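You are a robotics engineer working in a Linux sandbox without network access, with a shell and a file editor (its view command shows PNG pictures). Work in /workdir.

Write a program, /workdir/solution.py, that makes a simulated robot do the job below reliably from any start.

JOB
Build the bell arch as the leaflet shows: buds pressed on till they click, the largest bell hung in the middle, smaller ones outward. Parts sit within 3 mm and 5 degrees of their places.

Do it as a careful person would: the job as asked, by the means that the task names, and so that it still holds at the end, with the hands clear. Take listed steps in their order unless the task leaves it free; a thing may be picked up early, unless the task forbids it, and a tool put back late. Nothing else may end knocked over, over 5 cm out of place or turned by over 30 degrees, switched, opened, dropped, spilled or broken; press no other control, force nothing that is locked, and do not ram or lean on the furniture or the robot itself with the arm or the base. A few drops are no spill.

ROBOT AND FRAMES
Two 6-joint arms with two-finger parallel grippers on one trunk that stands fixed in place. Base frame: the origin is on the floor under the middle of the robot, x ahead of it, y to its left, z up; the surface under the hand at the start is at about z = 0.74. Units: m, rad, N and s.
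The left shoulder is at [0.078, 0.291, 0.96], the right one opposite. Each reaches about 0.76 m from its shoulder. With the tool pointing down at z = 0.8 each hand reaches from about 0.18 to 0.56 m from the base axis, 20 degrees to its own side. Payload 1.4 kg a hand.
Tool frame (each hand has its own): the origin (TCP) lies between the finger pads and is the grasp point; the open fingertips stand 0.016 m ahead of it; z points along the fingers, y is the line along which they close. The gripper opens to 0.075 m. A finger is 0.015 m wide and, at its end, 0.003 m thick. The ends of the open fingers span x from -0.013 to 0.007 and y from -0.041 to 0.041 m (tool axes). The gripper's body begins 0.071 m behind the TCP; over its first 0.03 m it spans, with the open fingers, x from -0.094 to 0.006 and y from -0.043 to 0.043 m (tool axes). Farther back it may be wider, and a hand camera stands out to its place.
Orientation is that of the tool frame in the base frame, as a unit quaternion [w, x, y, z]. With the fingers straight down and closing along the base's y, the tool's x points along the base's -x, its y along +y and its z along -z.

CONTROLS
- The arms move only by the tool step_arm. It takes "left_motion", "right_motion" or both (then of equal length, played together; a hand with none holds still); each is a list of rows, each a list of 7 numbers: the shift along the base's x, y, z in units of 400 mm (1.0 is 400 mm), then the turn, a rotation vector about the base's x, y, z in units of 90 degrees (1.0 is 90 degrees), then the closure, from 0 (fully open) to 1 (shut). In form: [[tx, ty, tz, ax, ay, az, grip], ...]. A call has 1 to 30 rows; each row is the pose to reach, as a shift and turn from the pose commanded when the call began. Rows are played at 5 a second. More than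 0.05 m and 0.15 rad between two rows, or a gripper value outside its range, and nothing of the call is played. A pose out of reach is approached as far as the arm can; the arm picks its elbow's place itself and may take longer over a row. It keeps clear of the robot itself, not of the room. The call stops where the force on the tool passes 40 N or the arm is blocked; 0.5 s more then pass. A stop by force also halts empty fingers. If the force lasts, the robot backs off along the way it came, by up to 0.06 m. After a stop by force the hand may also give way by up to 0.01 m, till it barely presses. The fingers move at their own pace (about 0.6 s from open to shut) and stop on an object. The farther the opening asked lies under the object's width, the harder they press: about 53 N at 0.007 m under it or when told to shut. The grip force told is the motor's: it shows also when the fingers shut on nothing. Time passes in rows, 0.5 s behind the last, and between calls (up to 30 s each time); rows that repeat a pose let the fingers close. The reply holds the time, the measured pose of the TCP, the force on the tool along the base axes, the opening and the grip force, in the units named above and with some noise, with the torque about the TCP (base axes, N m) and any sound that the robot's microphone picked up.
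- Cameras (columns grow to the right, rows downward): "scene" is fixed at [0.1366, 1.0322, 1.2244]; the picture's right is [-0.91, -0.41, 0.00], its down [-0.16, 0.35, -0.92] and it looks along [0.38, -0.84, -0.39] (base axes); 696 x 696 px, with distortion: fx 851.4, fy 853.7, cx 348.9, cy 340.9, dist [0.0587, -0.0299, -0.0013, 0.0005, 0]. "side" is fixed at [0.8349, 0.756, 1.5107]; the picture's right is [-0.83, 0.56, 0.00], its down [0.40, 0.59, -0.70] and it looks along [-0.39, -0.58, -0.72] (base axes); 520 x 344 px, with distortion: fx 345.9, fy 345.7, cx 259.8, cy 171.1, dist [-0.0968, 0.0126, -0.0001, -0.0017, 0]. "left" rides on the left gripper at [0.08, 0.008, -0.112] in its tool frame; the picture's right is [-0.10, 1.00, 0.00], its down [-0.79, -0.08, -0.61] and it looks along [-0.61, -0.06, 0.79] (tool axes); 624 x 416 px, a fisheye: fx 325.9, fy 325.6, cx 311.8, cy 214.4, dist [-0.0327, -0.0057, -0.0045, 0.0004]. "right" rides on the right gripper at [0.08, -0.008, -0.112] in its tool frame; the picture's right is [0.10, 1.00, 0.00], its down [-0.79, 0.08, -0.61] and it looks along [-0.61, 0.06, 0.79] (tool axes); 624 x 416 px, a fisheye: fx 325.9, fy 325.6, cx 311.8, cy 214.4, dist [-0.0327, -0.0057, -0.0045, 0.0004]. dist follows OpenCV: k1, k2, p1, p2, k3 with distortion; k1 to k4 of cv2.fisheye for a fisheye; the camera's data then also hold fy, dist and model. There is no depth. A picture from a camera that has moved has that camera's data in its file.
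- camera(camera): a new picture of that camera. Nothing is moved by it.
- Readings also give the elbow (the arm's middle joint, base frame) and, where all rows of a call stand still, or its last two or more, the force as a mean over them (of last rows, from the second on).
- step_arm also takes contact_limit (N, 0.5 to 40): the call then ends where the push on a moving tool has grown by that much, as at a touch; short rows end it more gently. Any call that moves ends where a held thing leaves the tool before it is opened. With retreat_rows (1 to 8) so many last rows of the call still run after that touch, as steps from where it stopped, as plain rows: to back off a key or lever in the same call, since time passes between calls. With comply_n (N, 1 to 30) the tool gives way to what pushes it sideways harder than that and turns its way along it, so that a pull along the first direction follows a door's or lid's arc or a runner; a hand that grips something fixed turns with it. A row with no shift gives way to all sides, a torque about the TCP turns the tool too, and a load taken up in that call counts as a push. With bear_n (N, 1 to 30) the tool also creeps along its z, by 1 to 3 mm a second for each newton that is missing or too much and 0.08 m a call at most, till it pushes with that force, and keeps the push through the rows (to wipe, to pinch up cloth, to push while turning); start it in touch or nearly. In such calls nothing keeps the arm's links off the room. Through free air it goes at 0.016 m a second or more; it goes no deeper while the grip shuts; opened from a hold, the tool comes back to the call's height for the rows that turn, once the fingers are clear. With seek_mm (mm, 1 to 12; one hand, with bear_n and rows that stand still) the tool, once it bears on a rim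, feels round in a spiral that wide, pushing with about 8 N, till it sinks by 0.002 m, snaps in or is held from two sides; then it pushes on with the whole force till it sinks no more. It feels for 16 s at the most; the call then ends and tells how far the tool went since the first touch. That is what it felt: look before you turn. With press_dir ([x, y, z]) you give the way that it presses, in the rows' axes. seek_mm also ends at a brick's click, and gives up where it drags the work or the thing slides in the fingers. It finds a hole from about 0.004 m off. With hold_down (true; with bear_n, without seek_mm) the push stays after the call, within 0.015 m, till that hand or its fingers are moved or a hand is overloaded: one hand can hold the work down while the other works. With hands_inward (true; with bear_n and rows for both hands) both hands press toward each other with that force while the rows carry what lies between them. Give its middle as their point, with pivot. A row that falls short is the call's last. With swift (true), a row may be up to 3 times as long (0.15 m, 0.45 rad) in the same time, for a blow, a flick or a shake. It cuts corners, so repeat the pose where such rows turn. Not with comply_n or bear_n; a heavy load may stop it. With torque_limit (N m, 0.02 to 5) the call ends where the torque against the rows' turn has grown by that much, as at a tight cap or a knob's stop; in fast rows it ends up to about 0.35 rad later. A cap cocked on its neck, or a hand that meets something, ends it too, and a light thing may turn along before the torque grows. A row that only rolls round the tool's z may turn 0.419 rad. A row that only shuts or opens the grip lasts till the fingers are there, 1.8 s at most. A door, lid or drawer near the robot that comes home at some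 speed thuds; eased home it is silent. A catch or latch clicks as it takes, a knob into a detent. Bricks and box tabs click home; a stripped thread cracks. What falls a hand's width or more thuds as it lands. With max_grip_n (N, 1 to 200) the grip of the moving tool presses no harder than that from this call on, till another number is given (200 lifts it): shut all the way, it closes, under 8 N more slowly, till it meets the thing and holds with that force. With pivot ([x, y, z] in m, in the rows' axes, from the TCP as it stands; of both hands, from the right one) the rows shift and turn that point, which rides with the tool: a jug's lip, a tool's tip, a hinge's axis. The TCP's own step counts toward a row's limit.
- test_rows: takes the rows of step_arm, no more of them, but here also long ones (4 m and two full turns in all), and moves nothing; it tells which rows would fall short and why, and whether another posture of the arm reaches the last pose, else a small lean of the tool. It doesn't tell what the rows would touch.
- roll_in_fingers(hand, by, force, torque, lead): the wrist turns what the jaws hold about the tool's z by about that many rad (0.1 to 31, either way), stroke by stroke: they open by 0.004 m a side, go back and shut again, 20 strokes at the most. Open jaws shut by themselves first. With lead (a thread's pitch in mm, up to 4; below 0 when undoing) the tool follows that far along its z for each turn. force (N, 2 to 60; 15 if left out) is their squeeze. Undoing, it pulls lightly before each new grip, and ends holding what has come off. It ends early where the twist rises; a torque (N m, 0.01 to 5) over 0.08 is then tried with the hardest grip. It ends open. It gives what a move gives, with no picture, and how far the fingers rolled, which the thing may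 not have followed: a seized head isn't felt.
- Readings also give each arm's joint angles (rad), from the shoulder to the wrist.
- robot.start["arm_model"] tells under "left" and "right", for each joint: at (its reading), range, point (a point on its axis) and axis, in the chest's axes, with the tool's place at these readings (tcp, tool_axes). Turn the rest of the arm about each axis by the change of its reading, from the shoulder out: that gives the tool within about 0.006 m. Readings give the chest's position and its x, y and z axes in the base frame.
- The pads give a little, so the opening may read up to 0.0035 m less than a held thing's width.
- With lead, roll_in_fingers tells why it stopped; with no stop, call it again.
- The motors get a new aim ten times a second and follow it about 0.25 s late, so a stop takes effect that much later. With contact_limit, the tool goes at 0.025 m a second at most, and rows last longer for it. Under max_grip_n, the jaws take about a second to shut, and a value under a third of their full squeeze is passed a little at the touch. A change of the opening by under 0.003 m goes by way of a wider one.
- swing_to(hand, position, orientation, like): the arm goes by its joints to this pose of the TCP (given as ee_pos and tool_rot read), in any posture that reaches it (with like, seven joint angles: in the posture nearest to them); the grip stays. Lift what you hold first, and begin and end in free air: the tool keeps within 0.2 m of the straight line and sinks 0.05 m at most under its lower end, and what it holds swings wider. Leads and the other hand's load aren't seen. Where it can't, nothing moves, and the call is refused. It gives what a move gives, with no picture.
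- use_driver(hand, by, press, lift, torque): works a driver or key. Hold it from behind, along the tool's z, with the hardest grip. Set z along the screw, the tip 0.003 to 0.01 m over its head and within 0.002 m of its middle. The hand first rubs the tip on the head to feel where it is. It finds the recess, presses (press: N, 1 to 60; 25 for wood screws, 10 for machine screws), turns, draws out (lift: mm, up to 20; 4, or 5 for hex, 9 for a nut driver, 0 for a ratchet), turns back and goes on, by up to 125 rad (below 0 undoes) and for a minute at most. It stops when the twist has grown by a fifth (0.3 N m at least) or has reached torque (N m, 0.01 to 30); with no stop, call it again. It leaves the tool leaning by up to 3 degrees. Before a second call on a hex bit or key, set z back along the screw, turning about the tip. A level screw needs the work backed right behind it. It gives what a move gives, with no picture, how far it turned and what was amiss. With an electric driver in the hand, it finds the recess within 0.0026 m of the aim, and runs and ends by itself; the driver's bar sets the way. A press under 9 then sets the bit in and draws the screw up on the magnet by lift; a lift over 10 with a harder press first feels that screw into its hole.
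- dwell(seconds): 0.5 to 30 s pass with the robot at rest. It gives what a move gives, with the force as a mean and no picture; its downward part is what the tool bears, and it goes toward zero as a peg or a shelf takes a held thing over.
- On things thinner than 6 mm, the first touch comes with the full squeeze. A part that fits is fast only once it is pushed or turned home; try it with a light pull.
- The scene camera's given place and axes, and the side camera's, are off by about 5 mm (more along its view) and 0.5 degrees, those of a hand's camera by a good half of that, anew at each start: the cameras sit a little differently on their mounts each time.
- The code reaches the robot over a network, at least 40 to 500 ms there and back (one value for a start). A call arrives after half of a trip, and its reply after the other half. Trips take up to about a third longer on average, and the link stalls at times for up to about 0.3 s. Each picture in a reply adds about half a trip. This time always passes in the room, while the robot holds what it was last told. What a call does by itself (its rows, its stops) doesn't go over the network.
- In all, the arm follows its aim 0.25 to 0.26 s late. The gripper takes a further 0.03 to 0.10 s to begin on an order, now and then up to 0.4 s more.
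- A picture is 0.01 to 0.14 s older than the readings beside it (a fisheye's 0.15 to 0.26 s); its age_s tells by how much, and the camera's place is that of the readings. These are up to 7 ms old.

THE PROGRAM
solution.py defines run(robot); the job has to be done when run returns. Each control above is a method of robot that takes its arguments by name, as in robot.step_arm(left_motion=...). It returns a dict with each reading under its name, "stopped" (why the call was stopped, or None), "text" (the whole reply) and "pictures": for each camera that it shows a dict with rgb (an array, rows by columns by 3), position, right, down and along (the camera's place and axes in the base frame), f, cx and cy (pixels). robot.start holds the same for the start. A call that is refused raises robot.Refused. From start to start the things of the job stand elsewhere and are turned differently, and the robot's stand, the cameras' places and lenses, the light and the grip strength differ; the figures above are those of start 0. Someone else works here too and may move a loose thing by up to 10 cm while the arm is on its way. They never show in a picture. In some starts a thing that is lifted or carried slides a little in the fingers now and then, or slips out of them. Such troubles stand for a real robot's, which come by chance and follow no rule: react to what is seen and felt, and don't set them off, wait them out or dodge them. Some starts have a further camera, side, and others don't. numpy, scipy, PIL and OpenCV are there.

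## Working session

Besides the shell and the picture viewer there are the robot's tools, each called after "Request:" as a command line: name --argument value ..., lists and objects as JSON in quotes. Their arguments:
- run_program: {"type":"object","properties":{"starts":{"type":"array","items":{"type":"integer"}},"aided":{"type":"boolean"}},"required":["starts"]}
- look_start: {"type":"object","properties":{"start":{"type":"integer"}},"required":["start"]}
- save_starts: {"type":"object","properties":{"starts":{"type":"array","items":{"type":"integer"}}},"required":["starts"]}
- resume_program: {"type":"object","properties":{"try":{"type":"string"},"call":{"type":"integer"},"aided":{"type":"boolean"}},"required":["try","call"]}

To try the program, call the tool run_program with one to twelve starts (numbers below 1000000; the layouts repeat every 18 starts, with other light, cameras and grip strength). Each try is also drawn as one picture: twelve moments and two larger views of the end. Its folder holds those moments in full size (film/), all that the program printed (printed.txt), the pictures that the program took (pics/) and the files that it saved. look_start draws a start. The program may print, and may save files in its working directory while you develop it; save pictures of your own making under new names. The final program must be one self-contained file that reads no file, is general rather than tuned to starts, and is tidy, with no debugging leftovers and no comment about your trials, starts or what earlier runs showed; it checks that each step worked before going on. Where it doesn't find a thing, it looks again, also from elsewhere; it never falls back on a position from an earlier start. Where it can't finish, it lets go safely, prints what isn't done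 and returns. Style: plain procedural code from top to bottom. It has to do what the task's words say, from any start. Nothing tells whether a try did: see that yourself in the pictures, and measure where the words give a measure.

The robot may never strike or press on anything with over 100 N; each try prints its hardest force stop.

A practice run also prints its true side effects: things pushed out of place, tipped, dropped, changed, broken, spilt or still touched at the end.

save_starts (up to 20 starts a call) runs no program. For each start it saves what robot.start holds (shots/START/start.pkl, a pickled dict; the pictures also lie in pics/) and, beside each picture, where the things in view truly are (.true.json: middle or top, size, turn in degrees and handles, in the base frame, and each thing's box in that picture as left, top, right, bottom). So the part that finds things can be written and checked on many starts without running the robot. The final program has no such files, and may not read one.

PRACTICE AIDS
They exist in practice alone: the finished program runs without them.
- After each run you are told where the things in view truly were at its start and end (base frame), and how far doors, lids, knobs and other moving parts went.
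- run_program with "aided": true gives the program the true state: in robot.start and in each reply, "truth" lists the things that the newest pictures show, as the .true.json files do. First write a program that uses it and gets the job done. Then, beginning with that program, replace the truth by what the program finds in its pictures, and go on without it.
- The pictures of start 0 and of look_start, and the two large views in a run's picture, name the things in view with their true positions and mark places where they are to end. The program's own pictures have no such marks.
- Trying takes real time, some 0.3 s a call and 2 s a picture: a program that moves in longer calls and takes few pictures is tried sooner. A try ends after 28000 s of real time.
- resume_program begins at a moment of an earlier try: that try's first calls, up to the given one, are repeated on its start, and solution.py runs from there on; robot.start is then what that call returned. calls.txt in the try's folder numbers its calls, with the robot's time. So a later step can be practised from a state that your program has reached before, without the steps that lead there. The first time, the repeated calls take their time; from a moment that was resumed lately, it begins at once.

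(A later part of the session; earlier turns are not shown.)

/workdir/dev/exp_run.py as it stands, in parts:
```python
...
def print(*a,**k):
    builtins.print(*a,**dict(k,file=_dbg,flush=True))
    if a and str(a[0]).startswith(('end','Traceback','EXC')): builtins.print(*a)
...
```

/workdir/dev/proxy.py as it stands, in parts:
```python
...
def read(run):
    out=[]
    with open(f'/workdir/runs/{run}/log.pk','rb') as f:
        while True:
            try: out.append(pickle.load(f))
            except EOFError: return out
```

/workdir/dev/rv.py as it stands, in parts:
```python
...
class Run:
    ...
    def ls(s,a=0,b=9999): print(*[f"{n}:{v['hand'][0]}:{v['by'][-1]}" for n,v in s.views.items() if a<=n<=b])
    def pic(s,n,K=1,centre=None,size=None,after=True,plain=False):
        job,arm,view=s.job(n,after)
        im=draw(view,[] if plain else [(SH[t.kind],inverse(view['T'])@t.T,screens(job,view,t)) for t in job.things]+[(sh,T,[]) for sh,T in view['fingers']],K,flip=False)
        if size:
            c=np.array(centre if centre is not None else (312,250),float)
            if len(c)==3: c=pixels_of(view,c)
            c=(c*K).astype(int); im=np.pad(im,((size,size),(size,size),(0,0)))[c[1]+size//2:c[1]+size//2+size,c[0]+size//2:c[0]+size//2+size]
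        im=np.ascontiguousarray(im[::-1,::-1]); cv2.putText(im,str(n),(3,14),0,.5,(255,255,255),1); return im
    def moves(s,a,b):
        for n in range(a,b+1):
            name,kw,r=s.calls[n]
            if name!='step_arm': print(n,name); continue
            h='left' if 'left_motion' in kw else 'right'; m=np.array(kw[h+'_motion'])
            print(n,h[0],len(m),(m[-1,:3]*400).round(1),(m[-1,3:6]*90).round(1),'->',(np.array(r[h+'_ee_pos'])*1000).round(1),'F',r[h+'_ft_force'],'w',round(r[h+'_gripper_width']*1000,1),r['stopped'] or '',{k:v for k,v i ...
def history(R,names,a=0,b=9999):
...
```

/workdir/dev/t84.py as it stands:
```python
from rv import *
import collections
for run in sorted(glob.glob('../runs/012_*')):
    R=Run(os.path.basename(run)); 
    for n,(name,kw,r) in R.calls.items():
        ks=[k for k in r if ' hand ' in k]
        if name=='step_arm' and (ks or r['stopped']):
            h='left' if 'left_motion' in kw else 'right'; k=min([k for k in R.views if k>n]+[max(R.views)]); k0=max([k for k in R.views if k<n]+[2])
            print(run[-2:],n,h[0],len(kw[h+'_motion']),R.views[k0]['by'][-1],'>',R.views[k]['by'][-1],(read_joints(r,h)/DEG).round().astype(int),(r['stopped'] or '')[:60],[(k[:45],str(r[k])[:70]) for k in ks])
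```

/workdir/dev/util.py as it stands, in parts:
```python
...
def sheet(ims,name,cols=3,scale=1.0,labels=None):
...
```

```bash
cd /workdir; for d in runs/018_*; do echo "== $d"; grep -E "LOSE|failed|blocked|unseen|Not done|no move|reach|pressed|rest" $d/dbg.txt | cut -c1-150; done
```

```text
== runs/018_start102
#28 t51 r373 medium rest left rim 0 p0.0 m2.2 from [684. -18. 753.]
  failed 0.0 []
  LOSE #261-265 bud [552. 444. 938.] [519. 499. 770.]
#298 t573 r1123 bud rest left side 72 p18.0 m1.0 from [519. 499. 770.]
  reach [-4.6 -1.  -5.6] [6.5 7.  5.6]
  LOSE #436-450 medium [514. 154. 892.] [410. 134. 772.]
#450 t880 r1643 medium rest left skirt -51 p-11.200000000000001 m0.9 from [410. 134. 772.]
  unseen
  LOSE #498-513 small [360. -64. 771.] [ 417. -118.  772.]
  reach [ 6.9  1.2 14.8] [4.7 1.  1.6]
  blocked
  failed 0.0 []
  LOSE #565-569 small [612. 443. 812.] [615. 435. 771.]
#571 t1147 r1955 small rest left skirt 30 p0.0 m0.8 from [615. 435. 771.]
  failed 0.0 []
  LOSE #588-592 small [616. 434. 806.] [660. 431. 752.]
#592 t1190 r2024 small rest left skirt 142 p0.0 m1.6 from [660. 431. 752.]
#612 t1252 r2087 small rest left skirt 72 p19.5 m1.0 from [381. 404. 773.]
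#681 t1386 r2249 tiny rest left ring 20 p0.0 m0.5 from [321.  37. 769.]
  crest 1.7999836794784727 left [ 0.7 -0.  -0.7]
== runs/018_start104
#28 t48 r195 post rest left pin 20 p0.0 m0.5 from [443. 311. 839.]
#49 t110 r281 post rest right pin 20 p0.0 m0.5 from [473. -60. 838.]
#68 t139 r334 small rest right ring 30 p0.0 m0.5 from [483.  44. 769.]
#546 t953 r1579 medium rest left ring 40 p11.200000000000001 m0.6 from [386. 388. 773.]
#593 t1030 r1705 medium rest right ring 30 p0.0 m0.7 from [ 624. -234.  773.]
  unseen
  LOSE #599-603 medium [ 621. -230.  772.] [ 577. -211.  776.]
#603 t1054 r1741 medium rest right ring 20 p0.0 m0.6 from [ 577. -211.  776.]
#732 t1292 r2041 tiny rest right ring 30 p0.0 m1.1 from [ 524. -212.  769.]
  failed 0.0213 []
  crest 1.2818401531473584 left [-0.3  0.  -0.9]
== runs/018_start85
#28 t53 r288 post rest right pin 40 p0.0 m0.6 from [621. -54. 820.]
#75 t163 r442 post rest left belly 79 p0.0 m1.1 from [657. 219. 801.]
#121 t258 r584 lintel rest left crest 15 p0.0 m0.4 from [358.  48. 784.]
#224 t449 r904 large rest left skirt 114 p0.0 m1.8 from [628. 314. 756.]
#226 t483 r971 large rest left skirt 114 p0.0 m1.8 from [622. 315. 762.]
#244 t541 r1046 large rest left skirt 86 p30.0 m1.1 from [379. 328. 778.]
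#402 t837 r1489 tiny rest right ring 30 p0.0 m0.6 from [ 339. -283.  769.]
  crest 1.7561656354573074 left [ 0.7  0.  -0.7]
== runs/018_start88
#28 t45 r324 bud rest left side 121 p0.0 m1.4 from [502. 434. 751.]
#31 t80 r386 bud rest left side 135 p0.0 m1.9 from [510. 430. 753.]
#96 t200 r571 post rest left belly 100 p0.0 m1.3 from [373. 772. 755.]
#151 t314 r742 lintel rest left crest 0 p0.0 m0.5 from [258. 247. 784.]
#230 t433 r967 bud rest right side -44 p-7.2 m1.1 from [402. -84. 772.]
  reach [ 3.9  3.7 -6.1] [ 2.  -0.2  0.9]
  failed 0.0 []
  LOSE #267-272 bud [453. -87. 821.] [448. -82. 775.]
#343 t649 r1260 medium rest left ring 10 p0.0 m0.6 from [ 269. -133.  773.]
#449 t818 r1584 tiny rest left ring 0 p0.0 m0.6 from [226.  22. 769.]
  crest 1.8326384268912963 left [ 0.7 -0.  -0.7]
== runs/018_start89
#101 t216 r465 lintel rest left crest 0 p0.0 m0.5 from [240. 200. 784.]
  unseen
  LOSE #156-161 bud [ 250. -208.  773.] [ 311. -192.  772.]
#221 t456 r849 large rest left skirt 86 p30.0 m1.7 from [381. 683. 756.]
#223 t484 r899 large rest left skirt 121 p0.0 m1.4 from [381. 679. 756.]
#243 t539 r971 large rest left skirt 72 p22.5 m1.0 from [261. 528. 775.]
#305 t674 r1162 medium rest right skirt 114 p0.0 m1.6 from [ 519. -178.  753.]
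#325 t740 r1240 medium rest right skirt 79 p28.0 m1.2 from [ 269. -131.  773.]
#369 t845 r1394 small rest left ring 10 p0.0 m0.5 from [288. -50. 771.]
#410 t925 r1553 small rest left ring 0 p-10.4 m0.7 from [245. 453. 771.]
#477 t1072 r1754 tiny rest left skirt -20 p0.0 m1.2 from [191. -18. 769.]
  crest 1.7967743737699031 left [ 0.7 -0.  -0.7]
== runs/018_start92
#89 t180 r403 lintel rest left crest 0 p0.0 m0.3 from [309. 209. 784.]
#181 t356 r694 bud rest right side 121 p0.0 m1.3 from [565. -92. 751.]
#203 t419 r775 bud rest left side 65 p18.0 m0.9 from [295. 246. 771.]
#256 t520 r940 large rest left skirt 121 p0.0 m1.3 from [456. 691. 756.]
#275 t570 r1011 large rest left skirt 72 p22.5 m1.1 from [296. 361. 777.]
#342 t704 r1191 medium rest right ring 30 p0.0 m0.6 from [ 493. -193.  773.]
#462 t945 r1608 tiny rest right ring 30 p0.0 m0.7 from [ 356. -211.  769.]
  crest 1.2469900508834622 left [-0.3  0.  -0.9]
== runs/018_start93
#70 t138 r364 post rest left belly 86 p0.0 m1.1 from [528. 243. 753.]
  failed 0.0 []
  LOSE #104-109 post [304. 331. 813.] [307. 326. 773.]
#139 t258 r541 lintel rest left crest 0 p0.0 m0.5 from [249.  62. 785.]
#241 t420 r817 large rest left skirt 30 p0.0 m0.8 from [370. 509. 767.]
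#311 t533 r977 medium rest left ring -10 p0.0 m0.8 from [205. 355. 773.]
#398 t670 r1191 tiny rest right skirt 107 p0.0 m1.3 from [ 281. -414.  749.]
#451 t763 r1376 tiny rest right skirt -20 p0.0 m1.8 from [ 182. -188.  769.]
  crest 1.7128950688294835 left [ 0.7  0.  -0.7]
== runs/018_start94
#94 t160 r400 lintel rest left crest 0 p0.0 m0.3 from [278. 239. 775.]
#371 t595 r1077 tiny rest left ring 0 p0.0 m0.6 from [278. -38. 769.]
  crest 1.8044731637061546 left [ 0.7  0.  -0.7]
== runs/018_start95
#28 t48 r263 small rest right ring 40 p0.0 m0.6 from [633. -33. 771.]
#116 t228 r513 lintel rest left crest 0 p0.0 m0.3 from [376. 137. 774.]
#383 t698 r1204 medium rest right skirt 44 p0.0 m0.9 from [ 621. -301.  773.]
#454 t828 r1430 small rest left skirt 44 p0.0 m0.9 from [640. 383. 771.]
  unseen
  LOSE #458-462 small [640. 383. 771.] [592. 436. 771.]
#462 t851 r1474 small rest left skirt 30 p0.0 m0.8 from [592. 436. 771.]
  crest 1.7748293203180532 left [ 0.7  0.  -0.7]
== runs/018_start97
#28 t57 r215 bud rest left base 30 p-7.2 m0.4 from [491. 296. 771.]
#48 t120 r295 large rest left ring 30 p0.0 m0.4 from [482. 384. 773.]
#307 t577 r951 post rest right pin 40 p0.0 m0.9 from [587. -62. 821.]
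#351 t660 r1060 lintel rest left crest 0 p0.0 m0.3 from [346. 207. 784.]
#592 t1101 r1761 medium rest right skirt 79 p28.0 m1.1 from [ 513. -265.  753.]
#714 t1354 r2042 tiny rest right ring 10 p0.0 m0.6 from [313. -44. 770.]
  crest 1.7066487564824604 left [ 0.7  0.  -0.7]
== runs/018_start98
no move post
  LOSE #65-85 post [ 164. -111.  770.] [634. 258. 805.]
#85 t213 r444 post rest left belly 135 p0.0 m2.2 from [634. 258. 805.]
  unseen
  LOSE #88-92 post [634. 258. 805.] [538. 200. 754.]
#92 t239 r482 post rest left belly 114 p0.0 m1.3 from [538. 200. 755.]
#112 t287 r550 post rest right pin 50 p0.0 m0.7 from [414. -87. 778.]
#167 t404 r723 lintel rest left crest 0 p0.0 m0.5 from [254. 242. 784.]
#316 t684 r1127 medium rest right ring 30 p0.0 m0.6 from [444. -71. 773.]
#383 t818 r1308 small rest left ring 10 p0.0 m0.6 from [307.  -7. 771.]
  crest 1.801232873826017 left [ 0.7 -0.  -0.7]
== runs/018_start99
#99 t209 r432 lintel rest left crest 0 p0.0 m0.3 from [303.  63. 784.]
  failed 0.0 []
  LOSE #164-168 bud [ 496. -207.  929.] [ 504. -273.  769.]
  failed 0.0 []
  LOSE #185-190 bud [217. 177. 811.] [220. 174. 775.]
#220 t459 r797 bud rest right side 65 p18.0 m0.7 from [ 504. -273.  769.]
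#330 t664 r1075 medium rest left ring 10 p0.0 m0.6 from [266. 337. 773.]
#373 t744 r1176 small rest left ring 0 p0.0 m0.6 from [290. 414. 771.]
#415 t822 r1287 small rest right skirt 44 p0.0 m0.8 from [562. -31. 753.]
#456 t910 r1418 tiny rest right ring 10 p0.0 m0.6 from [ 293. -337.  769.]
#499 t985 r1582 tiny rest right ring 0 p0.0 m0.6 from [ 270. -186.  769.]
  unseen
  LOSE #532-537 tiny [289.  25. 769.] [243.  89. 770.]
  crest 1.7543905979533534 left [ 0.7 -0.  -0.7]
```

View /workdir/runs/018_start97/film.png

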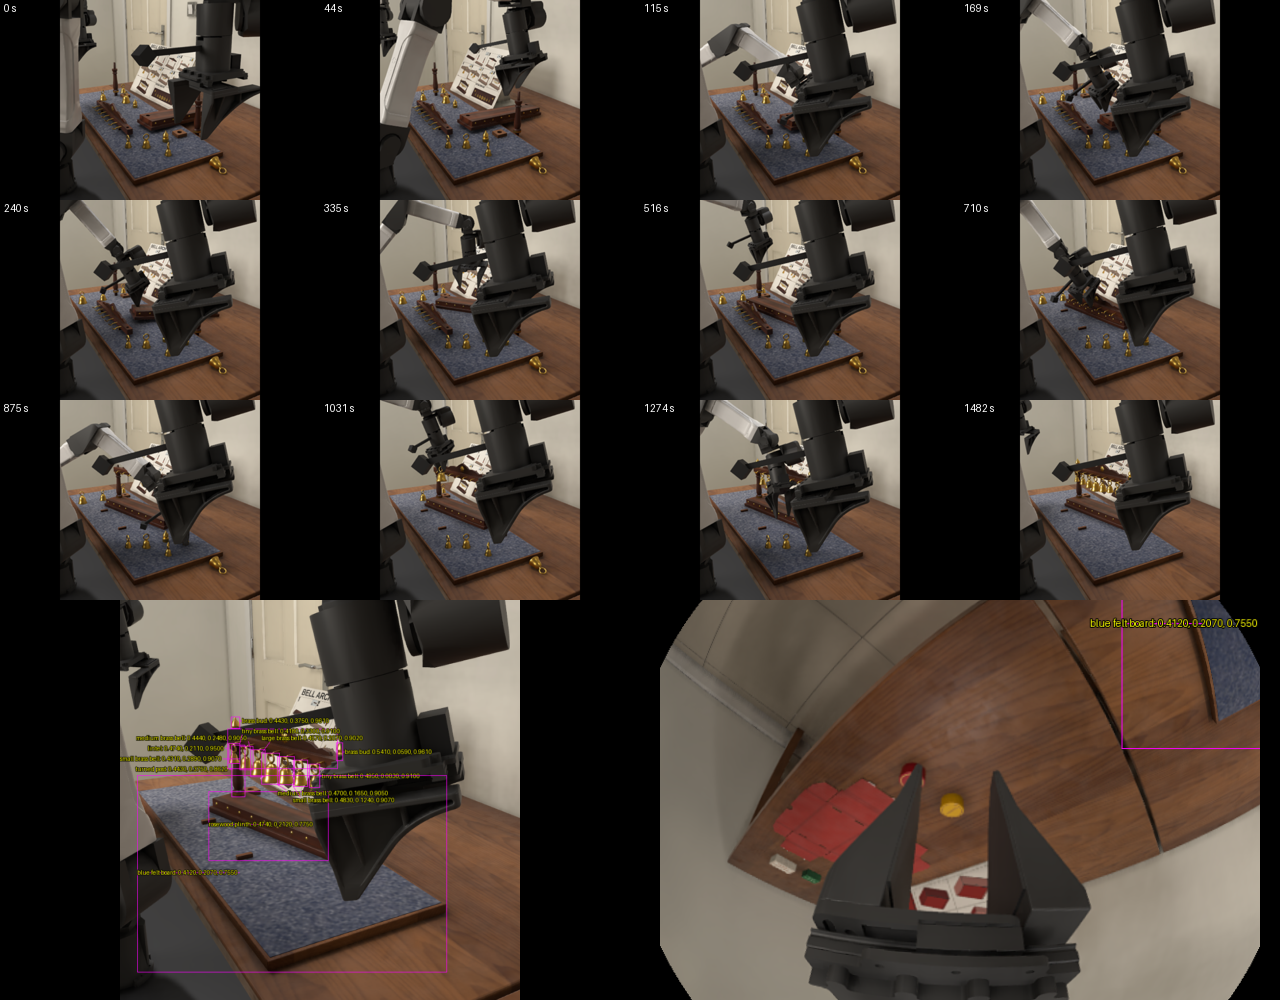

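```bash
cd /workdir/dev && python t84.py 018 2>&1 | cut -c1-220 | tail -30; grep -n -B14 -A6 "LOSE #436" ../runs/018_start102/dbg.txt | cut -c1-170; grep -n -B22 -A22 "failed 0.0213" ../runs/018_start104/dbg.txt | cut -c1-150; head -12 ../runs/018_start98/dbg.txt | cut -c1-330
```

```text
18 219 l 14 do_move > look_at [-20   7 108  42   4  17] stopped in row 11 (left hand): the held thing left the tool; []
20 227 l 2 set_down > set_down [ -3  19 153 -22 -48 -53] stopped in row 2 (left hand): the force on the tool passed i []
20 407 r 30 do_move > look_at [22 40 75 60 12 39] stopped in row 11 (right hand): the held thing left the tool []
20 493 l 30 do_move > look_at [10  8 96 34  2 25] stopped in row 30 (left hand): the held thing left the tool; []
22 194 l 25 do_move > look_at [-48  36  73  40  -9 -18] stopped in row 9 (left hand): the held thing left the tool;  []
25 431 l 11 do_move > set_down [ 22   7  73  87 -36 -67]  [('left hand out of reach, approached as far as ', 'row 1 (row 1: joint 4 at its end (1 is at the shoulder); short by 0.00')]
32 702 l 23 do_move > look_at [ 1 25 57 71 24 -2] stopped in row 5 (left hand): the held thing left the tool;  []
32 754 l 30 do_move > look_at [ 27  10 141 -14  -8   0] stopped in row 24 (left hand): the held thing left the tool; []
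32 799 l 6 take > do_move [ 41  53  83  65 -23  45] stopped in row 6 (left hand): the held thing left the tool;  []
61-  glide [-0.7  0.1 -0.8]
62-  hang [ 0.6 -1.   5.6]
63-  check medium 0.72 151 [ 2.7 -0.1 -1.1] [0.1 0.1 0.8]
64-#398 t757 r1402 medium goal -1 right skirt 128 p34.0 m0.9 from [ 436. -133.  777.]
65-  take [-6.4 -1.1 -3.8] 25.4 0.68
66-  glide [-0.1  0.2  0.2]
67-  glide [0.1 0.9 0.4]
68-  glide [ 0.4 -0.   1.3]
69-  hang [ 0.5 -5.3  2.9]
70-  check medium 0.05 133 [ 3.7  7.4 -2.8] [-11.7   4.5  -8.4]
71-  check medium 0.09 137 [-15.   -8.1  -1.1] [  5.2 -19.6   6.8]
72-  check medium 0.03 133 [-4.9  1.7 -1.5] [ 2.1 -6.4 -0.4]
73-  check medium 0.07 127 [ 8.3  4.6 -3.3] [-7.3 17.   0.9]
74-  check medium 0.02 126 [ 7.6 -1.8  1.9] [7.4 3.3 0.7]
75:  LOSE #436-450 medium [514. 154. 892.] [410. 134. 772.]
76-#450 t880 r1643 medium rest left skirt -51 p-11.200000000000001 m0.9 from [410. 134. 772.]
77-  take [-0.2  0.3  0.4] 27.7 0.47
78-#472 t936 r1705 medium goal -1 left ring 30 p0.0 m0.4 from [344. 227. 776.]
79-  take [-1.3  0.2 -0.6] 21.4 0.79
80-  glide [ 3.4 -1.4  2. ]
81-  glide [ 0.4 -0.7 -0.2]
107-  glide [-0.8 -0.3 -0.6]
108-  hang [-0.7 -1.   4.5]
109-  check small 0.63 17 [-1.6 -0.6 -0.3] [ 1.3 -2.3 -5.6]
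110-  check small 0.74 37 [5.1 0.3 0.3] [-0.3  5.6  0. ]
111-#675 t1193 r1908 small goal 2 left ring 20 p0.0 m0.4 from [389. 511. 771.]
112-  take [-0.6 -0.7  0.9] 21.3 0.7
113-  glide [ 1.3 -0.7  3.3]
114-  glide [1.4 0.5 2. ]
115-  glide [ 0.9 -0.1  2.4]
116-  hang [-2.1  1.2  6.5]
117-  check small 0.61 40 [ 0.9 -0.6 -1.9] [ 0.9  3.4 -3.7]
118-#704 t1245 r1973 tiny goal -3 left ring 20 p0.0 m0.4 from [366. -76. 769.]
119-  take [-1.3 -0.   1.8] 21.3 0.7
120-  glide [-0.6 -0.1 -1.3]
121-  glide [-1.3  0.   0.9]
122-  glide [-0.9  0.1  1.1]
123-  hang [-2.1 -1.5  1.6]
124-  check tiny 0.76 41 [ 1.2 -0.3 -1.8] [2.3 6.  1.8]
125-#732 t1292 r2041 tiny rest right ring 30 p0.0 m1.1 from [ 524. -212.  769.]
126-  take [ 0.9  1.3 -0.9] 21.7 0.65
127-#754 t1345 r2101 tiny goal 3 left ring 20 p0.0 m0.9 from [387. -96. 769.]
128-  take [-1.5  0.3  0.8] 21.3 0.68
129:  failed 0.0213 []
130-#785 t1425 r2234 tiny goal 3 left ring 10 p-12.0 m3.6 from [382. -95. 769.]
131-  take [-1.8  1.1 -0.7] 21.3 0.67
132-  glide [ 1.6 -1.7 -4.5]
133-  glide [-2.   1.3 -0.3]
134-  glide [ 1.8 -0.7  4.2]
135-  hang [-5.5  1.9  9.7]
136-  glide [ 1.  -0.7  7.1]
137-  glide [-3.7  1.8  4. ]
138-  glide [ 2.1 -1.2  4.8]
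139-  hang [-3.5  1.9  7.8]
140-  check tiny 0.64 43 [ 1.3  0.2 -1.8] [-2.8  5.4 -0.6]
141-#845 upright
142-  crest 1.2818401531473584 left [-0.3  0.  -0.9]
143-  lean 0.51 [-1.8 -0.8 -1.1] 0.26012267400480404
144-  pushed [-3.5  0.9  0.9] [-3.4  3.5 -2.7]
145-  lean 0.52 [ 4.1 -0.3 -1. ] 0.14379963546144905
146-  lean 0.58 [-0.1  0.  -1.1] 0.17640703259792412
147-  check small 0.56 13 [ 1.9  0.2 -1. ] [-0.4  6.  -0.1]
148-  check small 0.72 40 [ 4.9 -1.9 -0.2] [1.6 7.6 0. ]
149-  check tiny 0.0 0 [0. 0. 0.] [0. 0. 0.]
150-  check tiny 0.66 32 [ 7.  -4.4 -1. ] [ 4.6  8.3 -0. ]
151-  check large 0.79 32 [-0.2 -1.3 -1. ] [ 1.2  0.1 -0. ]
found [('lea', 0), ('pli', 72), ('lin', 70), ('pos', 62), ('tin', 59), ('bud', 57), ('med', 59), ('lar', 60), ('tin', 57), ('sma', 59), ('bud', 57), ('med', 58), ('sma', 52), ('pos', 39)] missing []
#28 t54 r223 post goal -1 left pin 10 p0.0 m0.1 from [231. -10. 840.]
  take [-0.9  0.4  1.3] 8.6 0.65
  lower 0 0 False [-1.   0.9  2.3] [-6.1  3.6  4.9] []
  lower -1 0 True [ 0.6 -0.3  8.8] [-2.   1.2  0.7] []
  home 1.0 [-0.2  0.3 -1. ] [ 5.3 -2.7  3.6]
  home 0.5 [-1.5  0.4 -0.5] [-4.6  3.3  0.6]
  down 1.9
  check post 0.52 183 [-1.   0.9  1.7] [-1.3  2.9 -0. ]
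no move post
  LOSE #65-85 post [ 164. -111.  770.] [634. 258. 805.]
#85 t213 r444 post rest left belly 135 p0.0 m2.2 from [634. 258. 805.]
```

```bash
cd /workdir/dev && cat rv.py t84.py t90.py; cat ../src/65_find.py
```

```text
from lib import *
import copy
_f='/workdir/tmp/shapes.pkl'
if not os.path.exists(_f) or os.path.getmtime(_f)<max(os.path.getmtime(f'/workdir/src/{k}.py') for k in('15_sizes','20_shapes')): pickle.dump(make_shapes(),open(_f,'wb'))
SH=pickle.load(open(_f,'rb'))
class Run:
    def __init__(s,name):
        s.L=read(name); s.calls={}; s.views={}; n=0; last=None
        for e in s.L[1:]:
            if e[0]=='view':
                n=e[1]['n']-1; s.views[n+1]=dict(e[1],state=e[2])
                if last: s.views[last]['after']=e[2]
                last=n+1
            else: n+=1; s.calls[n]=e
    def job(s,n,after=False):
        v=s.views[n]; job=SimpleNamespace(shapes=SH,**copy.deepcopy(v['state'])); arm=job.arms[v['hand']]
        view=hand_view(job,arm,s.calls[n][2]['pictures'][v['hand']])
        if after and 'after' in v:
            job=SimpleNamespace(shapes=SH,**copy.deepcopy(v['after'])); a=job.arms[v['hand']]; a.read,a.side=arm.read,arm.side; arm=a
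        if arm.held is not None: arm.held.T=pose(arm)@arm.grasp
        return job,arm,view
    def truth(s,n): return s.calls[n][2].get('truth',[])
    def ls(s,a=0,b=9999): print(*[f"{n}:{v['hand'][0]}:{v['by'][-1]}" for n,v in s.views.items() if a<=n<=b])
    def pic(s,n,K=1,centre=None,size=None,after=True,plain=False):
        job,arm,view=s.job(n,after)
        im=draw(view,[] if plain else [(SH[t.kind],inverse(view['T'])@t.T,screens(job,view,t)) for t in job.things]+[(sh,T,[]) for sh,T in view['fingers']],K,flip=False)
        if size:
            c=np.array(centre if centre is not None else (312,250),float)
            if len(c)==3: c=pixels_of(view,c)
            c=(c*K).astype(int); im=np.pad(im,((size,size),(size,size),(0,0)))[c[1]+size//2:c[1]+size//2+size,c[0]+size//2:c[0]+size//2+size]
        im=np.ascontiguousarray(im[::-1,::-1]); cv2.putText(im,str(n),(3,14),0,.5,(255,255,255),1); return im
    def moves(s,a,b):
        for n in range(a,b+1):
            name,kw,r=s.calls[n]
            if name!='step_arm': print(n,name); continue
            h='left' if 'left_motion' in kw else 'right'; m=np.array(kw[h+'_motion'])
            print(n,h[0],len(m),(m[-1,:3]*400).round(1),(m[-1,3:6]*90).round(1),'->',(np.array(r[h+'_ee_pos'])*1000).round(1),'F',r[h+'_ft_force'],'w',round(r[h+'_gripper_width']*1000,1),r['stopped'] or '',{k:v for k,v in r.items() if not k.startswith(('left','right','chest')) and k not in('stopped','clock','truth','pictures','taken') or ' hand ' in k} or '',{k:v for k,v in kw.items() if 'motion' not in k} or '')
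def history(R,names,a=0,b=9999):
    seen={}
    for n in sorted(R.views):
        for t in R.truth(n):
            if any(k in t['name'] for k in names) and a<=n<=b:
                key=(t['name'],tuple(t['centre']),t.get('tilt'))
                if key not in seen: seen[key]=n; print(n,t['name'][-8:],[round(v*1000) for v in t['centre']],t['yaw'],t.get('tilt'),end=' | ')
    print()
from rv import *
import collections
for run in sorted(glob.glob('../runs/012_*')):
    R=Run(os.path.basename(run)); 
    for n,(name,kw,r) in R.calls.items():
        ks=[k for k in r if ' hand ' in k]
        if name=='step_arm' and (ks or r['stopped']):
            h='left' if 'left_motion' in kw else 'right'; k=min([k for k in R.views if k>n]+[max(R.views)]); k0=max([k for k in R.views if k<n]+[2])
            print(run[-2:],n,h[0],len(kw[h+'_motion']),R.views[k0]['by'][-1],'>',R.views[k]['by'][-1],(read_joints(r,h)/DEG).round().astype(int),(r['stopped'] or '')[:60],[(k[:45],str(r[k])[:70]) for k in ks])
from rv import *
R=Run(sys.argv[1]); ns=[int(a) for a in sys.argv[2:]]; ns=[min(k for k in R.views if k>=n) for n in ns]
sheet([R.pic(n,1) for n in ns],'a',3,1)


# ---------------------------------------------------------------- finding the things

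KIT = {"plinth": 1, "lintel": 1, "post": 2, "bud": 2, "large": 1, "medium": 2, "small": 2, "tiny": 2}
MIDDLE = {"plinth": 20, "lintel": 15, "post": 80, "bud": 15, "large": 18, "medium": 15, "small": 13, "tiny": 11, "leaflet": 0}


def new_thing(kind, T):
    return SimpleNamespace(kind=kind, T=T, placed=False, match=0.0, moves=0)


def things_of(job, kind):
    return [thing for thing in job.things if thing.kind == kind]


def others(job, *some):
    return [thing for thing in job.things if not any(thing is one for one in some)]


def middle_of(thing):
    return apply(thing.T, MIDDLE[thing.kind] * MM * UP)


def on_board(job, points, margin=0.0):
    return np.all(np.abs(apply(inverse(job.board), points)[..., :2]) < np.array(FELT_HALF) * MM + 0.005 + margin, -1)


def ground_height(job, points):
    height = np.where(on_board(job, points), FELT_TOP, TABLE_TOP)
    for plinth in things_of(job, "plinth"):
        over = np.all(np.abs(apply(inverse(plinth.T), points)[..., :2]) < np.array(PLINTH_TOP) * MM / 2, -1)
        height = np.where(over, plinth.T[2, 3] + 0.035, height)
    return height


def depth_in_ground(job, kind, T):
    """How far a thing would have to rise to rest on what lies under it."""
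    points = apply(T, job.shapes[kind]["skin"])
    return (ground_height(job, points) - points[:, 2]).max()


def screens(job, view, thing):
    """The fingers, the robot's stand and the other things, in the camera's frame."""
    back = inverse(view["T"])
    return view["fingers"] + [(job.shapes["stand"], back)] + [(job.shapes[other.kind], back @ other.T) for other in others(job, thing)]


def best_views(views, point, count):
    """Near views from differing directions that have this point in their clear part."""
    showing, chosen = [view for view in views if pick(view["clear"], pixels_of(view, point))], []

    def cost(view):
        ray = view["T"][:3, 3] - point
        likeness = max([unit(ray) @ unit(other["T"][:3, 3] - point) for other in chosen] + [0.8])
        return np.linalg.norm(ray) + likeness

    while showing and len(chosen) < count:
        chosen.append(showing.pop(int(np.argmin([cost(view) for view in showing]))))
    return chosen


def match_shape(job, thing, T, views, spread, reaches=(8, 4, 2), guesses=0, spacing=3.0, pivot=None):
    """Fit a thing's pose to some views, starting from T and turning about pivot or its middle. Each view's aim may be a little off."""
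    pivot = MIDDLE[thing.kind] * MM * UP if pivot is None else pivot
    backs = [inverse(view["T"]) for view in views]
    wobble = [0.003] * 2 * len(views) if len(views) > 1 else []

    def place(x):
        moved, aims = nudged(T, x, pivot), np.r_[x[6:], 0, 0].reshape(-1, 2)
        return [frame(turn(0, a) @ turn(1, b)) @ back @ moved for back, (a, b) in zip(backs, aims)]

    targets = [(view, job.shapes[thing.kind], screens(job, view, thing)) for view in views]
    found = fit(targets, place, np.r_[spread, wobble], reaches=reaches, guesses=guesses, spacing=spacing)
    return dict(found, T=nudged(T, found["x"], pivot), kind=thing.kind)


def best_match(tries):
    return max(tries, key=lambda found: found["match"], default=None)


def find_leaflet(job, views):
    points = ground_points(TABLE_TOP + 0.01)
    paper, _ = votes(views, points, lambda view: (1 - view["stuff"][..., WOOD]) * (view["rgb"][..., 2] > 0.6 * np.percentile(view["rgb"][..., 2], 97)))
    paper *= ~on_board(job, points, 0.01) & (points[..., 0] > job.board[0, 3]) & on_board(job, points, 0.25)
    front = (paper > 0.3) * (np.cumsum(paper > 0.3, 0) * GROUND_CELL < 0.05)
    leaflet, tries = new_thing("leaflet", None), []
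    for _, x, y, yaw in best_rectangles(front, np.array([0.025, LEAFLET[0] * MM / 2]), np.arange(-30, 31, 5) * DEG, 0.05)[:4]:
        T = flat_frame(x, y, TABLE_TOP, yaw) @ frame(p=(-0.025, 0, 0))
        facing = [view for view in views if view["T"][0, 3] < T[0, 3]]
        tries.append(match_shape(job, leaflet, T, facing, [0.03, 0.04, 1e-4, 1e-4, 1e-4, 0.1], (40, 20, 8, 4), 300, 8.0))
    leaflet.T = max(tries, key=lambda found: found["match"] * found["count"])["T"]
    job.things.append(leaflet)


def landings(job, thing, views, stances):
    """The likeliest poses in which a long thing may have come down near where it was last."""
    last = flat_frame(*thing.T[:2, 3], 0, np.arctan2(-thing.T[0, 1], thing.T[1, 1]))
    poses = [last @ flat_frame(x, 0, 0, yaw * DEG) @ stance for x in np.arange(-0.06, 0.07, 0.015) for yaw in (-8, 0, 8) for stance in stances]
    near = best_views(views, np.r_[last[:2, 3], FELT_TOP + 0.03], 2)
    tries = [match_shape(job, thing, shifted(T, depth_in_ground(job, thing.kind, T) * UP), near, [0.008, 0.012, 0.004, 0.05, 0.05, 0.05], (14, 7, 3), 200, 6.0)
             for T in poses if near]
    return [found["T"] for found in sorted(tries, key=lambda found: -found["match"] * (found["count"] > 100))[:3]]


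def find_long_thing(job, views, kind):
    """The plinth or the lintel, from a bar of rosewood in the ground map or from where it was lost."""
    half, height, stances = {"plinth": ((0.056, 0.2), 0.778, [frame()]),
                             "lintel": ((0.016, 0.19), 0.778, [frame(p=(0, 0, 0.006)), frame(turn(1, np.pi / 2), (-0.011, 0, 0.011))])}[kind]
    points = ground_points(height)
    wood, _ = votes(views, points, lambda view: view["rosewood"])
    for other in job.things:
        if other.kind in ("plinth", "leaflet"):
            local, shape = apply(inverse(other.T), points)[..., :2], job.shapes[other.kind]
            wood[np.all((local > shape["low"][:2]) & (local < shape["high"][:2]), -1)] = 0
    bars = best_rectangles(wood * (points[..., 0] > 0.19), np.array(half), np.arange(0, 180, 3) * DEG, 0.015)[:2]
    poses = [flat_frame(x, y, FELT_TOP, yaw + flip) @ stance for _, x, y, yaw in bars for flip in (0, np.pi) for stance in stances]
    if job.lost and job.lost.kind == kind:
        poses += landings(job, job.lost, views, stances)
    thing, tries = new_thing(kind, None), []

    def match(T, *search):
        near = sorted(views, key=lambda view: np.linalg.norm(view["T"][:2, 3] - T[:2, 3] + (0.1, 0)))[:7]
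        found = match_shape(job, thing, T, near, *search, 5.0)
        tries.append(dict(found, match=found["match"] * min(found["count"] / 250, 1)))

    for T in poses:
        match(T, [0.008, 0.01, 0.004, 0.04, 0.04, 0.035], (14, 8, 4, 2), 200)
    for shift in 0.007 * circle(1, 4)[0]:
        match(best_match(tries)["T"] @ frame(p=shift), [0.003] * 3 + [0.01] * 3, (4, 3, 2), 0)
    if best_match(tries)["match"] > 0.4:
        add_thing(job, best_match(tries))


def without_known_wood(job, view):
    """The view with the wooden things that are known already taken out of its clear part."""
    wood = np.zeros(view["clear"].shape, np.uint8)
    for thing in things_of(job, "plinth") + things_of(job, "lintel") + things_of(job, "post"):
        skin = job.shapes[thing.kind]["skin"]
        for piece in (skin[np.abs(skin[:, 1] - y) < 0.06] for y in np.unique(np.round(skin[:, 1], 1))):
            cv2.fillConvexPoly(wood, cv2.convexHull(pixels_of(view, apply(thing.T, piece)).astype(np.int32)), 1)
    return dict(view, clear=view["clear"] & ((wood == 0) | (view["stuff"][..., BRASS] > 0.5)))


def find_standing_posts(job, views):
    """Posts on their pegs, from slim columns of rosewood."""
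    points = np.array([ground_points(height) for height in (0.795, 0.82, 0.845)])
    wood = votes([without_known_wood(job, view) for view in views], points, lambda view: view["rosewood"])[0]
    column = np.sort([cv2.GaussianBlur(layer, (0, 0), 1.5) - 0.8 * cv2.blur(layer, (15, 15)) for layer in wood], 0)[:2].mean(0)
    column *= on_board(job, points[0], 0.3)
    for _ in range(8):
        spot = points[0][np.unravel_index(np.argmax(column), column.shape)]
        column[np.linalg.norm(points[0] - spot, axis=-1) < 0.025] = 0
        T = flat_frame(*spot[:2], ground_height(job, spot), 0.0)
        near = best_views(views, apply(T, 0.08 * UP), 4)
        if near and "post" in missing(job):
            found = match_shape(job, new_thing("post", None), T, near, resting_spread(T, 0.008), (12, 6, 3, 2), 100)
            if found["match"] > 0.45 and found["count"] > 60:
                add_thing(job, found)


def stances_of(kind):
    """Ways in which a small thing may stand, lie or lean, with a cost for the rarer ones."""
    lying = 105 if kind in BELLS else 90
    step = 5 if kind == "post" else 15
    tilts = [(0, 0.0)] + [(tilt, 0.25) for tilt in (35, 50, 65, 78, 130)] + [(lying, 0.0)]
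    turns = [(turn(2, yaw) @ turn(1, tilt * DEG), cost) for tilt, cost in tilts for yaw in np.arange(0, 360 if tilt else 1, step) * DEG]
    return np.array([R for R, _ in turns]), np.array([cost for _, cost in turns])


def rough_poses(job, views, kind, eye, ray):
    """The poses with their brass on this ray whose volume the views fill best with the right colour."""
    shape, (R, cost) = job.shapes[kind], stances_of(kind)
    brass = (np.mean(POST_BAND) if kind == "post" else MIDDLE[kind] + 2) * MM * UP
    above = ((brass - shape["skin"]) @ R[:, 2].T).max(0)
    poses, costs = [], []
    for ground in (TABLE_TOP, FELT_TOP, FELT_TOP + 0.035):
        spot = eye + ray * ((ground + above - eye[2]) / ray[2])[:, None]
        spot += (0.011 if kind == "post" else 0.0) * unit(ray * [1, 1, 0]) * np.abs(R[:, 2, 2:])
        beside = spot[:, None] + 0.012 * circle(1, 4)[0]
        keep = np.any(np.abs(ground_height(job, beside) - ground) < 0.01, 1)
        poses.append(frame(R, spot - R @ brass)[keep])
        costs.append(cost[keep])
    poses, costs = np.concatenate(poses), np.concatenate(costs)
    if not len(poses):
        return []
    points = shape["core"] @ poses[:, :3, :3].transpose(0, 2, 1) + poses[:, None, :3, 3]
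    if kind == "post":
        flanks = points + 0.022 * unit(np.cross(poses[:, None, :3, 2], ray)) * np.sign(shape["core"][:, :1])
        score = (votes(views, points, lambda view: view["rosewood"])[0] - votes(views, flanks, lambda view: view["rosewood"])[0]).mean(1)
    else:
        filled, weight = votes(views, points, lambda view: view["stuff"][..., BRASS])
        score = ((2 * filled - 1) * np.minimum(weight / 0.2, 1)).mean(1)
    score, standing = score - 0.3 * costs, poses[:, 2, 2] > 0.99
    best = [np.flatnonzero(group)[np.argmax(score[group])] for group in (standing, ~standing & (costs == 0), costs > 0) if group.any()]
    return [(score[k] * shape["area"], kind, poses[k]) for k in best if score[k] > 0.05]


def resting_spread(T, shift, yaw=0.2):
    """How far a resting thing's pose may be off: one that stands can hardly tilt."""
    tilt = 0.008 if T[2, 2] > 0.99 else 0.12
    return [shift, shift, 0.002, tilt, tilt, yaw]


def settled_match(job, thing, T, views, shift, reaches, guesses):
    """Fit a thing that rests on something. Poses in which it could not rest by itself count for less."""
    found = match_shape(job, thing, T, views, resting_spread(T, shift), reaches, guesses)
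    T = found["T"]
    if 0.95 < T[2, 2] < 0.995:
        upright = nudged(T, np.r_[0, 0, 0, np.cross(T[:3, 2], UP)], MIDDLE[thing.kind] * MM * UP)
        return best_match([dict(found, match=found["match"] - 0.05), match_shape(job, thing, upright, views, resting_spread(upright, shift), reaches)])
    return dict(found, match=found["match"] - 0.04 * (not (T[2, 2] > 0.99 or -0.35 < T[2, 2] < 0.1)))


def polish(job, thing, found, views):
    """Try a bell's ring in all directions, or a post slid along itself, and keep the best."""
    if thing.kind in BELLS:
        return best_match([settled_match(job, thing, found["T"] @ frame(turn(2, yaw)), views, 0.002, (4, 2, 2), 0) for yaw in np.arange(0, 180, 30) * DEG])
    slid = [found["T"] @ frame(p=by * UP) for by in (-0.006, 0, 0.006) if thing.kind == "post" and found["T"][2, 2] < 0.95]
    return best_match([found] + [settled_match(job, thing, T, views, 0.005, (16, 8, 4, 2), 200) for T in slid])


def identify(job, views, view, pixel, kinds):
    """The small thing that best explains a patch of brass at this pixel, or None."""
    eye, ray = view["T"][:3, 3], view["T"][:3, :3] @ pixel_ray(view["lens"], pixel)
    spot = eye + ray * (FELT_TOP + 0.01 - eye[2]) / ray[2]
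    near = [view] + [other for other in best_views(views, spot, 4) if other is not view][:3]
    rough = sorted((guess for kind in kinds for guess in rough_poses(job, near, kind, eye, ray)), key=lambda guess: -guess[0])
    rough = [guess for guess in rough if guess[1] != "post"][:7] + [guess for guess in rough if guess[1] == "post"]
    tries = [settled_match(job, new_thing(kind, None), T, near, 0.005, (10, 5, 3, 2), 100) for _, kind, T in rough]
    tries = sorted((found for found in tries if found["count"] > (80 if found["kind"] == "post" else 25)), key=lambda found: -found["match"])
    return best_match([polish(job, new_thing(found["kind"], None), found, near) if found["match"] > 0.25 else found for found in tries[:2]])


def brass_patches(job, view):
    """Middles and sizes (square mm) of the patches of brass that may lie on the table."""
    count, _, stats, middles = cv2.connectedComponentsWithStats(((view["stuff"][..., BRASS] > 0.5) & view["clear"]).astype(np.uint8))
    for pixel, area in zip(middles[1:], stats[1:, cv2.CC_STAT_AREA]):
        ray = view["T"][:3, :3] @ pixel_ray(view["lens"], pixel)
        distance = (FELT_TOP + 0.01 - view["T"][2, 3]) / min(ray[2], -1e-3)
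        size = area * (distance / view["lens"]["f"] / MM) ** 2
        spot = view["T"][:3, 3] + distance * ray
        if area > 12 and 50 < size < 4000 and distance < 0.75 and on_board(job, spot, 0.3):
            yield distance, pixel, spot


def explained(job, view, spot):
    """Whether a known thing lies on the way from the camera to this spot."""
    point = apply(inverse(view["T"]), spot)[None]
    return any(hidden(point * (1.0 if thing.kind == "leaflet" else 1.12), job.shapes[thing.kind], inverse(view["T"]) @ thing.T, 1)[0]
               for thing in job.things if thing.kind != "plinth")


def missing(job):
    return [kind for kind, count in KIT.items() if len(things_of(job, kind)) < count]


def add_thing(job, found):
    """Take a fit for a thing, unless it lies where another is, in the plinth or in the print of the leaflet."""
    thing = new_thing(found["kind"], found["T"])
    thing.match = found["match"]
    apart = all(np.linalg.norm(middle_of(other) - middle_of(thing)) > 0.02 for other in job.things)
    buried = any(gaps(apply(thing.T, job.shapes[thing.kind]["core"])[None], 0.0, solids_of(plinth))[0] < -0.007 for plinth in things_of(job, "plinth"))
    x, y, z = apply(inverse(things_of(job, "leaflet")[0].T), middle_of(thing)) / MM
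    printed = abs(y) < LEAFLET[0] / 2 and x > z * LEAFLET[1] / LEAFLET[2] - 6
    if apart and not buried and not printed and thing.kind in missing(job):
        job.things.append(thing)


def find_things(job, views):
    """Add to the known things those of the missing ones that these views show."""
    for kind in ("plinth", "lintel"):
        if kind in missing(job):
            find_long_thing(job, views, kind)
    if "post" in missing(job):
        find_standing_posts(job, views)
    views = [without_known_wood(job, view) for view in views]
    patches = sorted(((*patch, view) for view in views for patch in brass_patches(job, view)), key=lambda patch: patch[0])
    doubtful = []
    for _, pixel, spot, view in patches:
        if set(missing(job)) - {"plinth", "lintel"} and not explained(job, view, spot):
            found = identify(job, views, view, pixel, list(KIT)[2:])
            if found and found["match"] > 0.5:
                add_thing(job, found)
            elif found and found["match"] > (0.3 if found["kind"] == "post" else 0.38):
                doubtful.append(found)
    for found in sorted(doubtful, key=lambda found: -found["match"]):
        add_thing(job, found)
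```

```bash
cd /workdir/dev && sed -i "s#glob.glob('../runs/012_\*')#glob.glob(f'../runs/{sys.argv[1]}_*')#; s#print(run\[-2:\]#print(run[-3:]#" t84.py && python t84.py 018 2>&1 | cut -c1-200 | tail -30; python - <<'EOF'
from rv import *
R=Run('018_start102'); R.ls(398,440); history(R,['medium'],398,452); R.moves(418,428)
EOF
```

```text
102 257 l 19 do_move > look_at [14 31 77 39 14 26] stopped in row 10 (left hand): the held thing left the tool; []
102 561 l 6 approach > do_move [14 64 38 54  3  5] stopped in row 6 (left hand): the held thing left the tool;  []
102 584 l 7 approach > do_move [ 15  54  67  27  -9 -17] stopped in row 7 (left hand): the held thing left the tool;  []
104 165 l 5 approach > tow [  7  21 127  -2  -1  -2] stopped in row 3 (left hand): the force on the tool passed i []
t88 237 r 3 approach > do_move [ 33  26 146 -44   8  28] stopped in row 3 (right hand): the force on the tool passed  []
t88 265 l 2 do_move > look_at [-45  48  74  25   1   7] stopped in row 1 (left hand): the held thing left the tool;  []
t93 102 l 2 do_move > look_at [ 16  40 106  67 -14   5] stopped in row 1 (left hand): the held thing left the tool;  []
t99 160 r 28 do_move > look_at [11 20 94 36 10 22] stopped in row 15 (right hand): the held thing left the tool []
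t99 183 l 2 do_move > look_at [-38  17 130  43  -3   0] stopped in row 1 (left hand): the held thing left the tool;  []
398:l:check_goal 401:r:approach 404:r:approach 414:r:do_move 417:r:line_up 419:r:line_up 424:r:hang 427:r:check_goal 429:r:look_at 432:l:look_at 434:l:look_at 436:l:look_at 438:l:look_at
398 ass bell [445, -141, 768] -123.0 107 | 398 ass bell [512, 239, 905] 92.0 0 | 414 ass bell [435, -138, 802] -124.0 106 | 417 ass bell [476, 152, 911] -105.0 31 | 419 ass bell [467, 142, 918] -111.0 30 | 424 ass bell [492, 144, 909] -114.0 30 | 424 ass bell [513, 239, 905] 92.0 0 | 427 ass bell [399, 130, 768] -71.0 107 | 427 ass bell [512, 239, 905] 92.0 1 | 
418 r 4 [ -8.5 -11.9   5.3] [ 0.4 -1.  -7.4] -> [469.6 138.8 899.1] F [-1.4, -2.4, 1.9] w 24.3   
419 camera
420 r 3 [ 0.9  1.4 -4.9] [-0.7  2.  -0.5] -> [471.4 140.1 898.6] F [-3.1, -5.1, 1.6] w 24.3   
421 r 3 [15.1 -6.3 -1.9] [-0.3  0.3 -3.2] -> [480.6 139.7 899.3] F [-2.9, -4.5, 2.3] w 24.3   
422 r 4 [12.5  3.2 -3.2] [-1.6 -0.2  1.4] -> [493.5 139.  898. ] F [-5.3, -4.7, 1.7] w 24.3   
423 r 3 [4.7 3.7 2.4] [ 3.6 -1.   0.2] -> [496.7 140.  891.2] F [-3.9, -4.6, 1.4] w 24.3   
424 camera
425 r 2 [-0.6 -0.9  1.4] [-0.  0. -0.] -> [498.8 141.2 895.5] F [-3.1, -4.0, 1.3] w 36.3   {'max_grip_n': 200}
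426 r 5 [-52.   -5.9  20.7] [ 0.6 -1.7 -0.5] -> [452.  139.5 897. ] F [1.9, 4.2, -4.0] w 36.3   
427 camera
428 r 17 [ 13.6 -28.9   2. ] [-16.5  51.6  18.9] -> [462.4 109.2 925.6] F [-7.2, -5.2, -2.1] w 75.0   
```

```bash
cd /workdir/dev && cat > t112.py <<'EOF'
import glob,sys,re,numpy as np
V=[]
for d in sorted(glob.glob(f'../runs/{sys.argv[1]}_start*')):
    L=open(d+'/dbg.txt').read().split('\n')
    for k,l in enumerate(L):
        if l.startswith('#'): head=l
        if l.startswith('  hang'):
            v=np.array(re.findall(r'-?\d+\.?\d*',l),float); rest=[]
            for m in L[k+1:]:
                if m.startswith('#') or m.startswith('  hang'): break
                rest.append(m)
            res='retry' if rest and 'glide' in rest[0] else 'LOST' if any('LOSE' in m or 'failed' in m for m in rest) else 'ok'
            V.append(v)
            if res!='ok' or abs(v[1])>3.2 or v[0]<-3.5 or v[2]>9: print(d[-12:],head[:70],v,res)
V=np.array(V); print(len(V),V.mean(0),V.std(0))
EOF
python t112.py '01[68]'
```

```text
018_start102 #398 t757 r1402 medium goal -1 right skirt 128 p34.0 m0.9 from [ 436.  [ 0.5 -5.3  2.9] LOST
018_start104 #785 t1425 r2234 tiny goal 3 left ring 10 p-12.0 m3.6 from [382. -95.  [-5.5  1.9  9.7] retry
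149 [-0.09060403 -0.21275168  4.54161074] [1.18068017 1.09104276 1.53845999]
```

```bash
cd /workdir/dev && python - <<'EOF'
from rv import *
R=Run('018_start102')
sheet([R.pic(n,2,(312,215),420) for n in (417,419,424)]+[R.pic(n,2,(312,215),420,plain=True) for n in (417,419,424)],'a',3,1)
EOF
```

```text
(no output)
```

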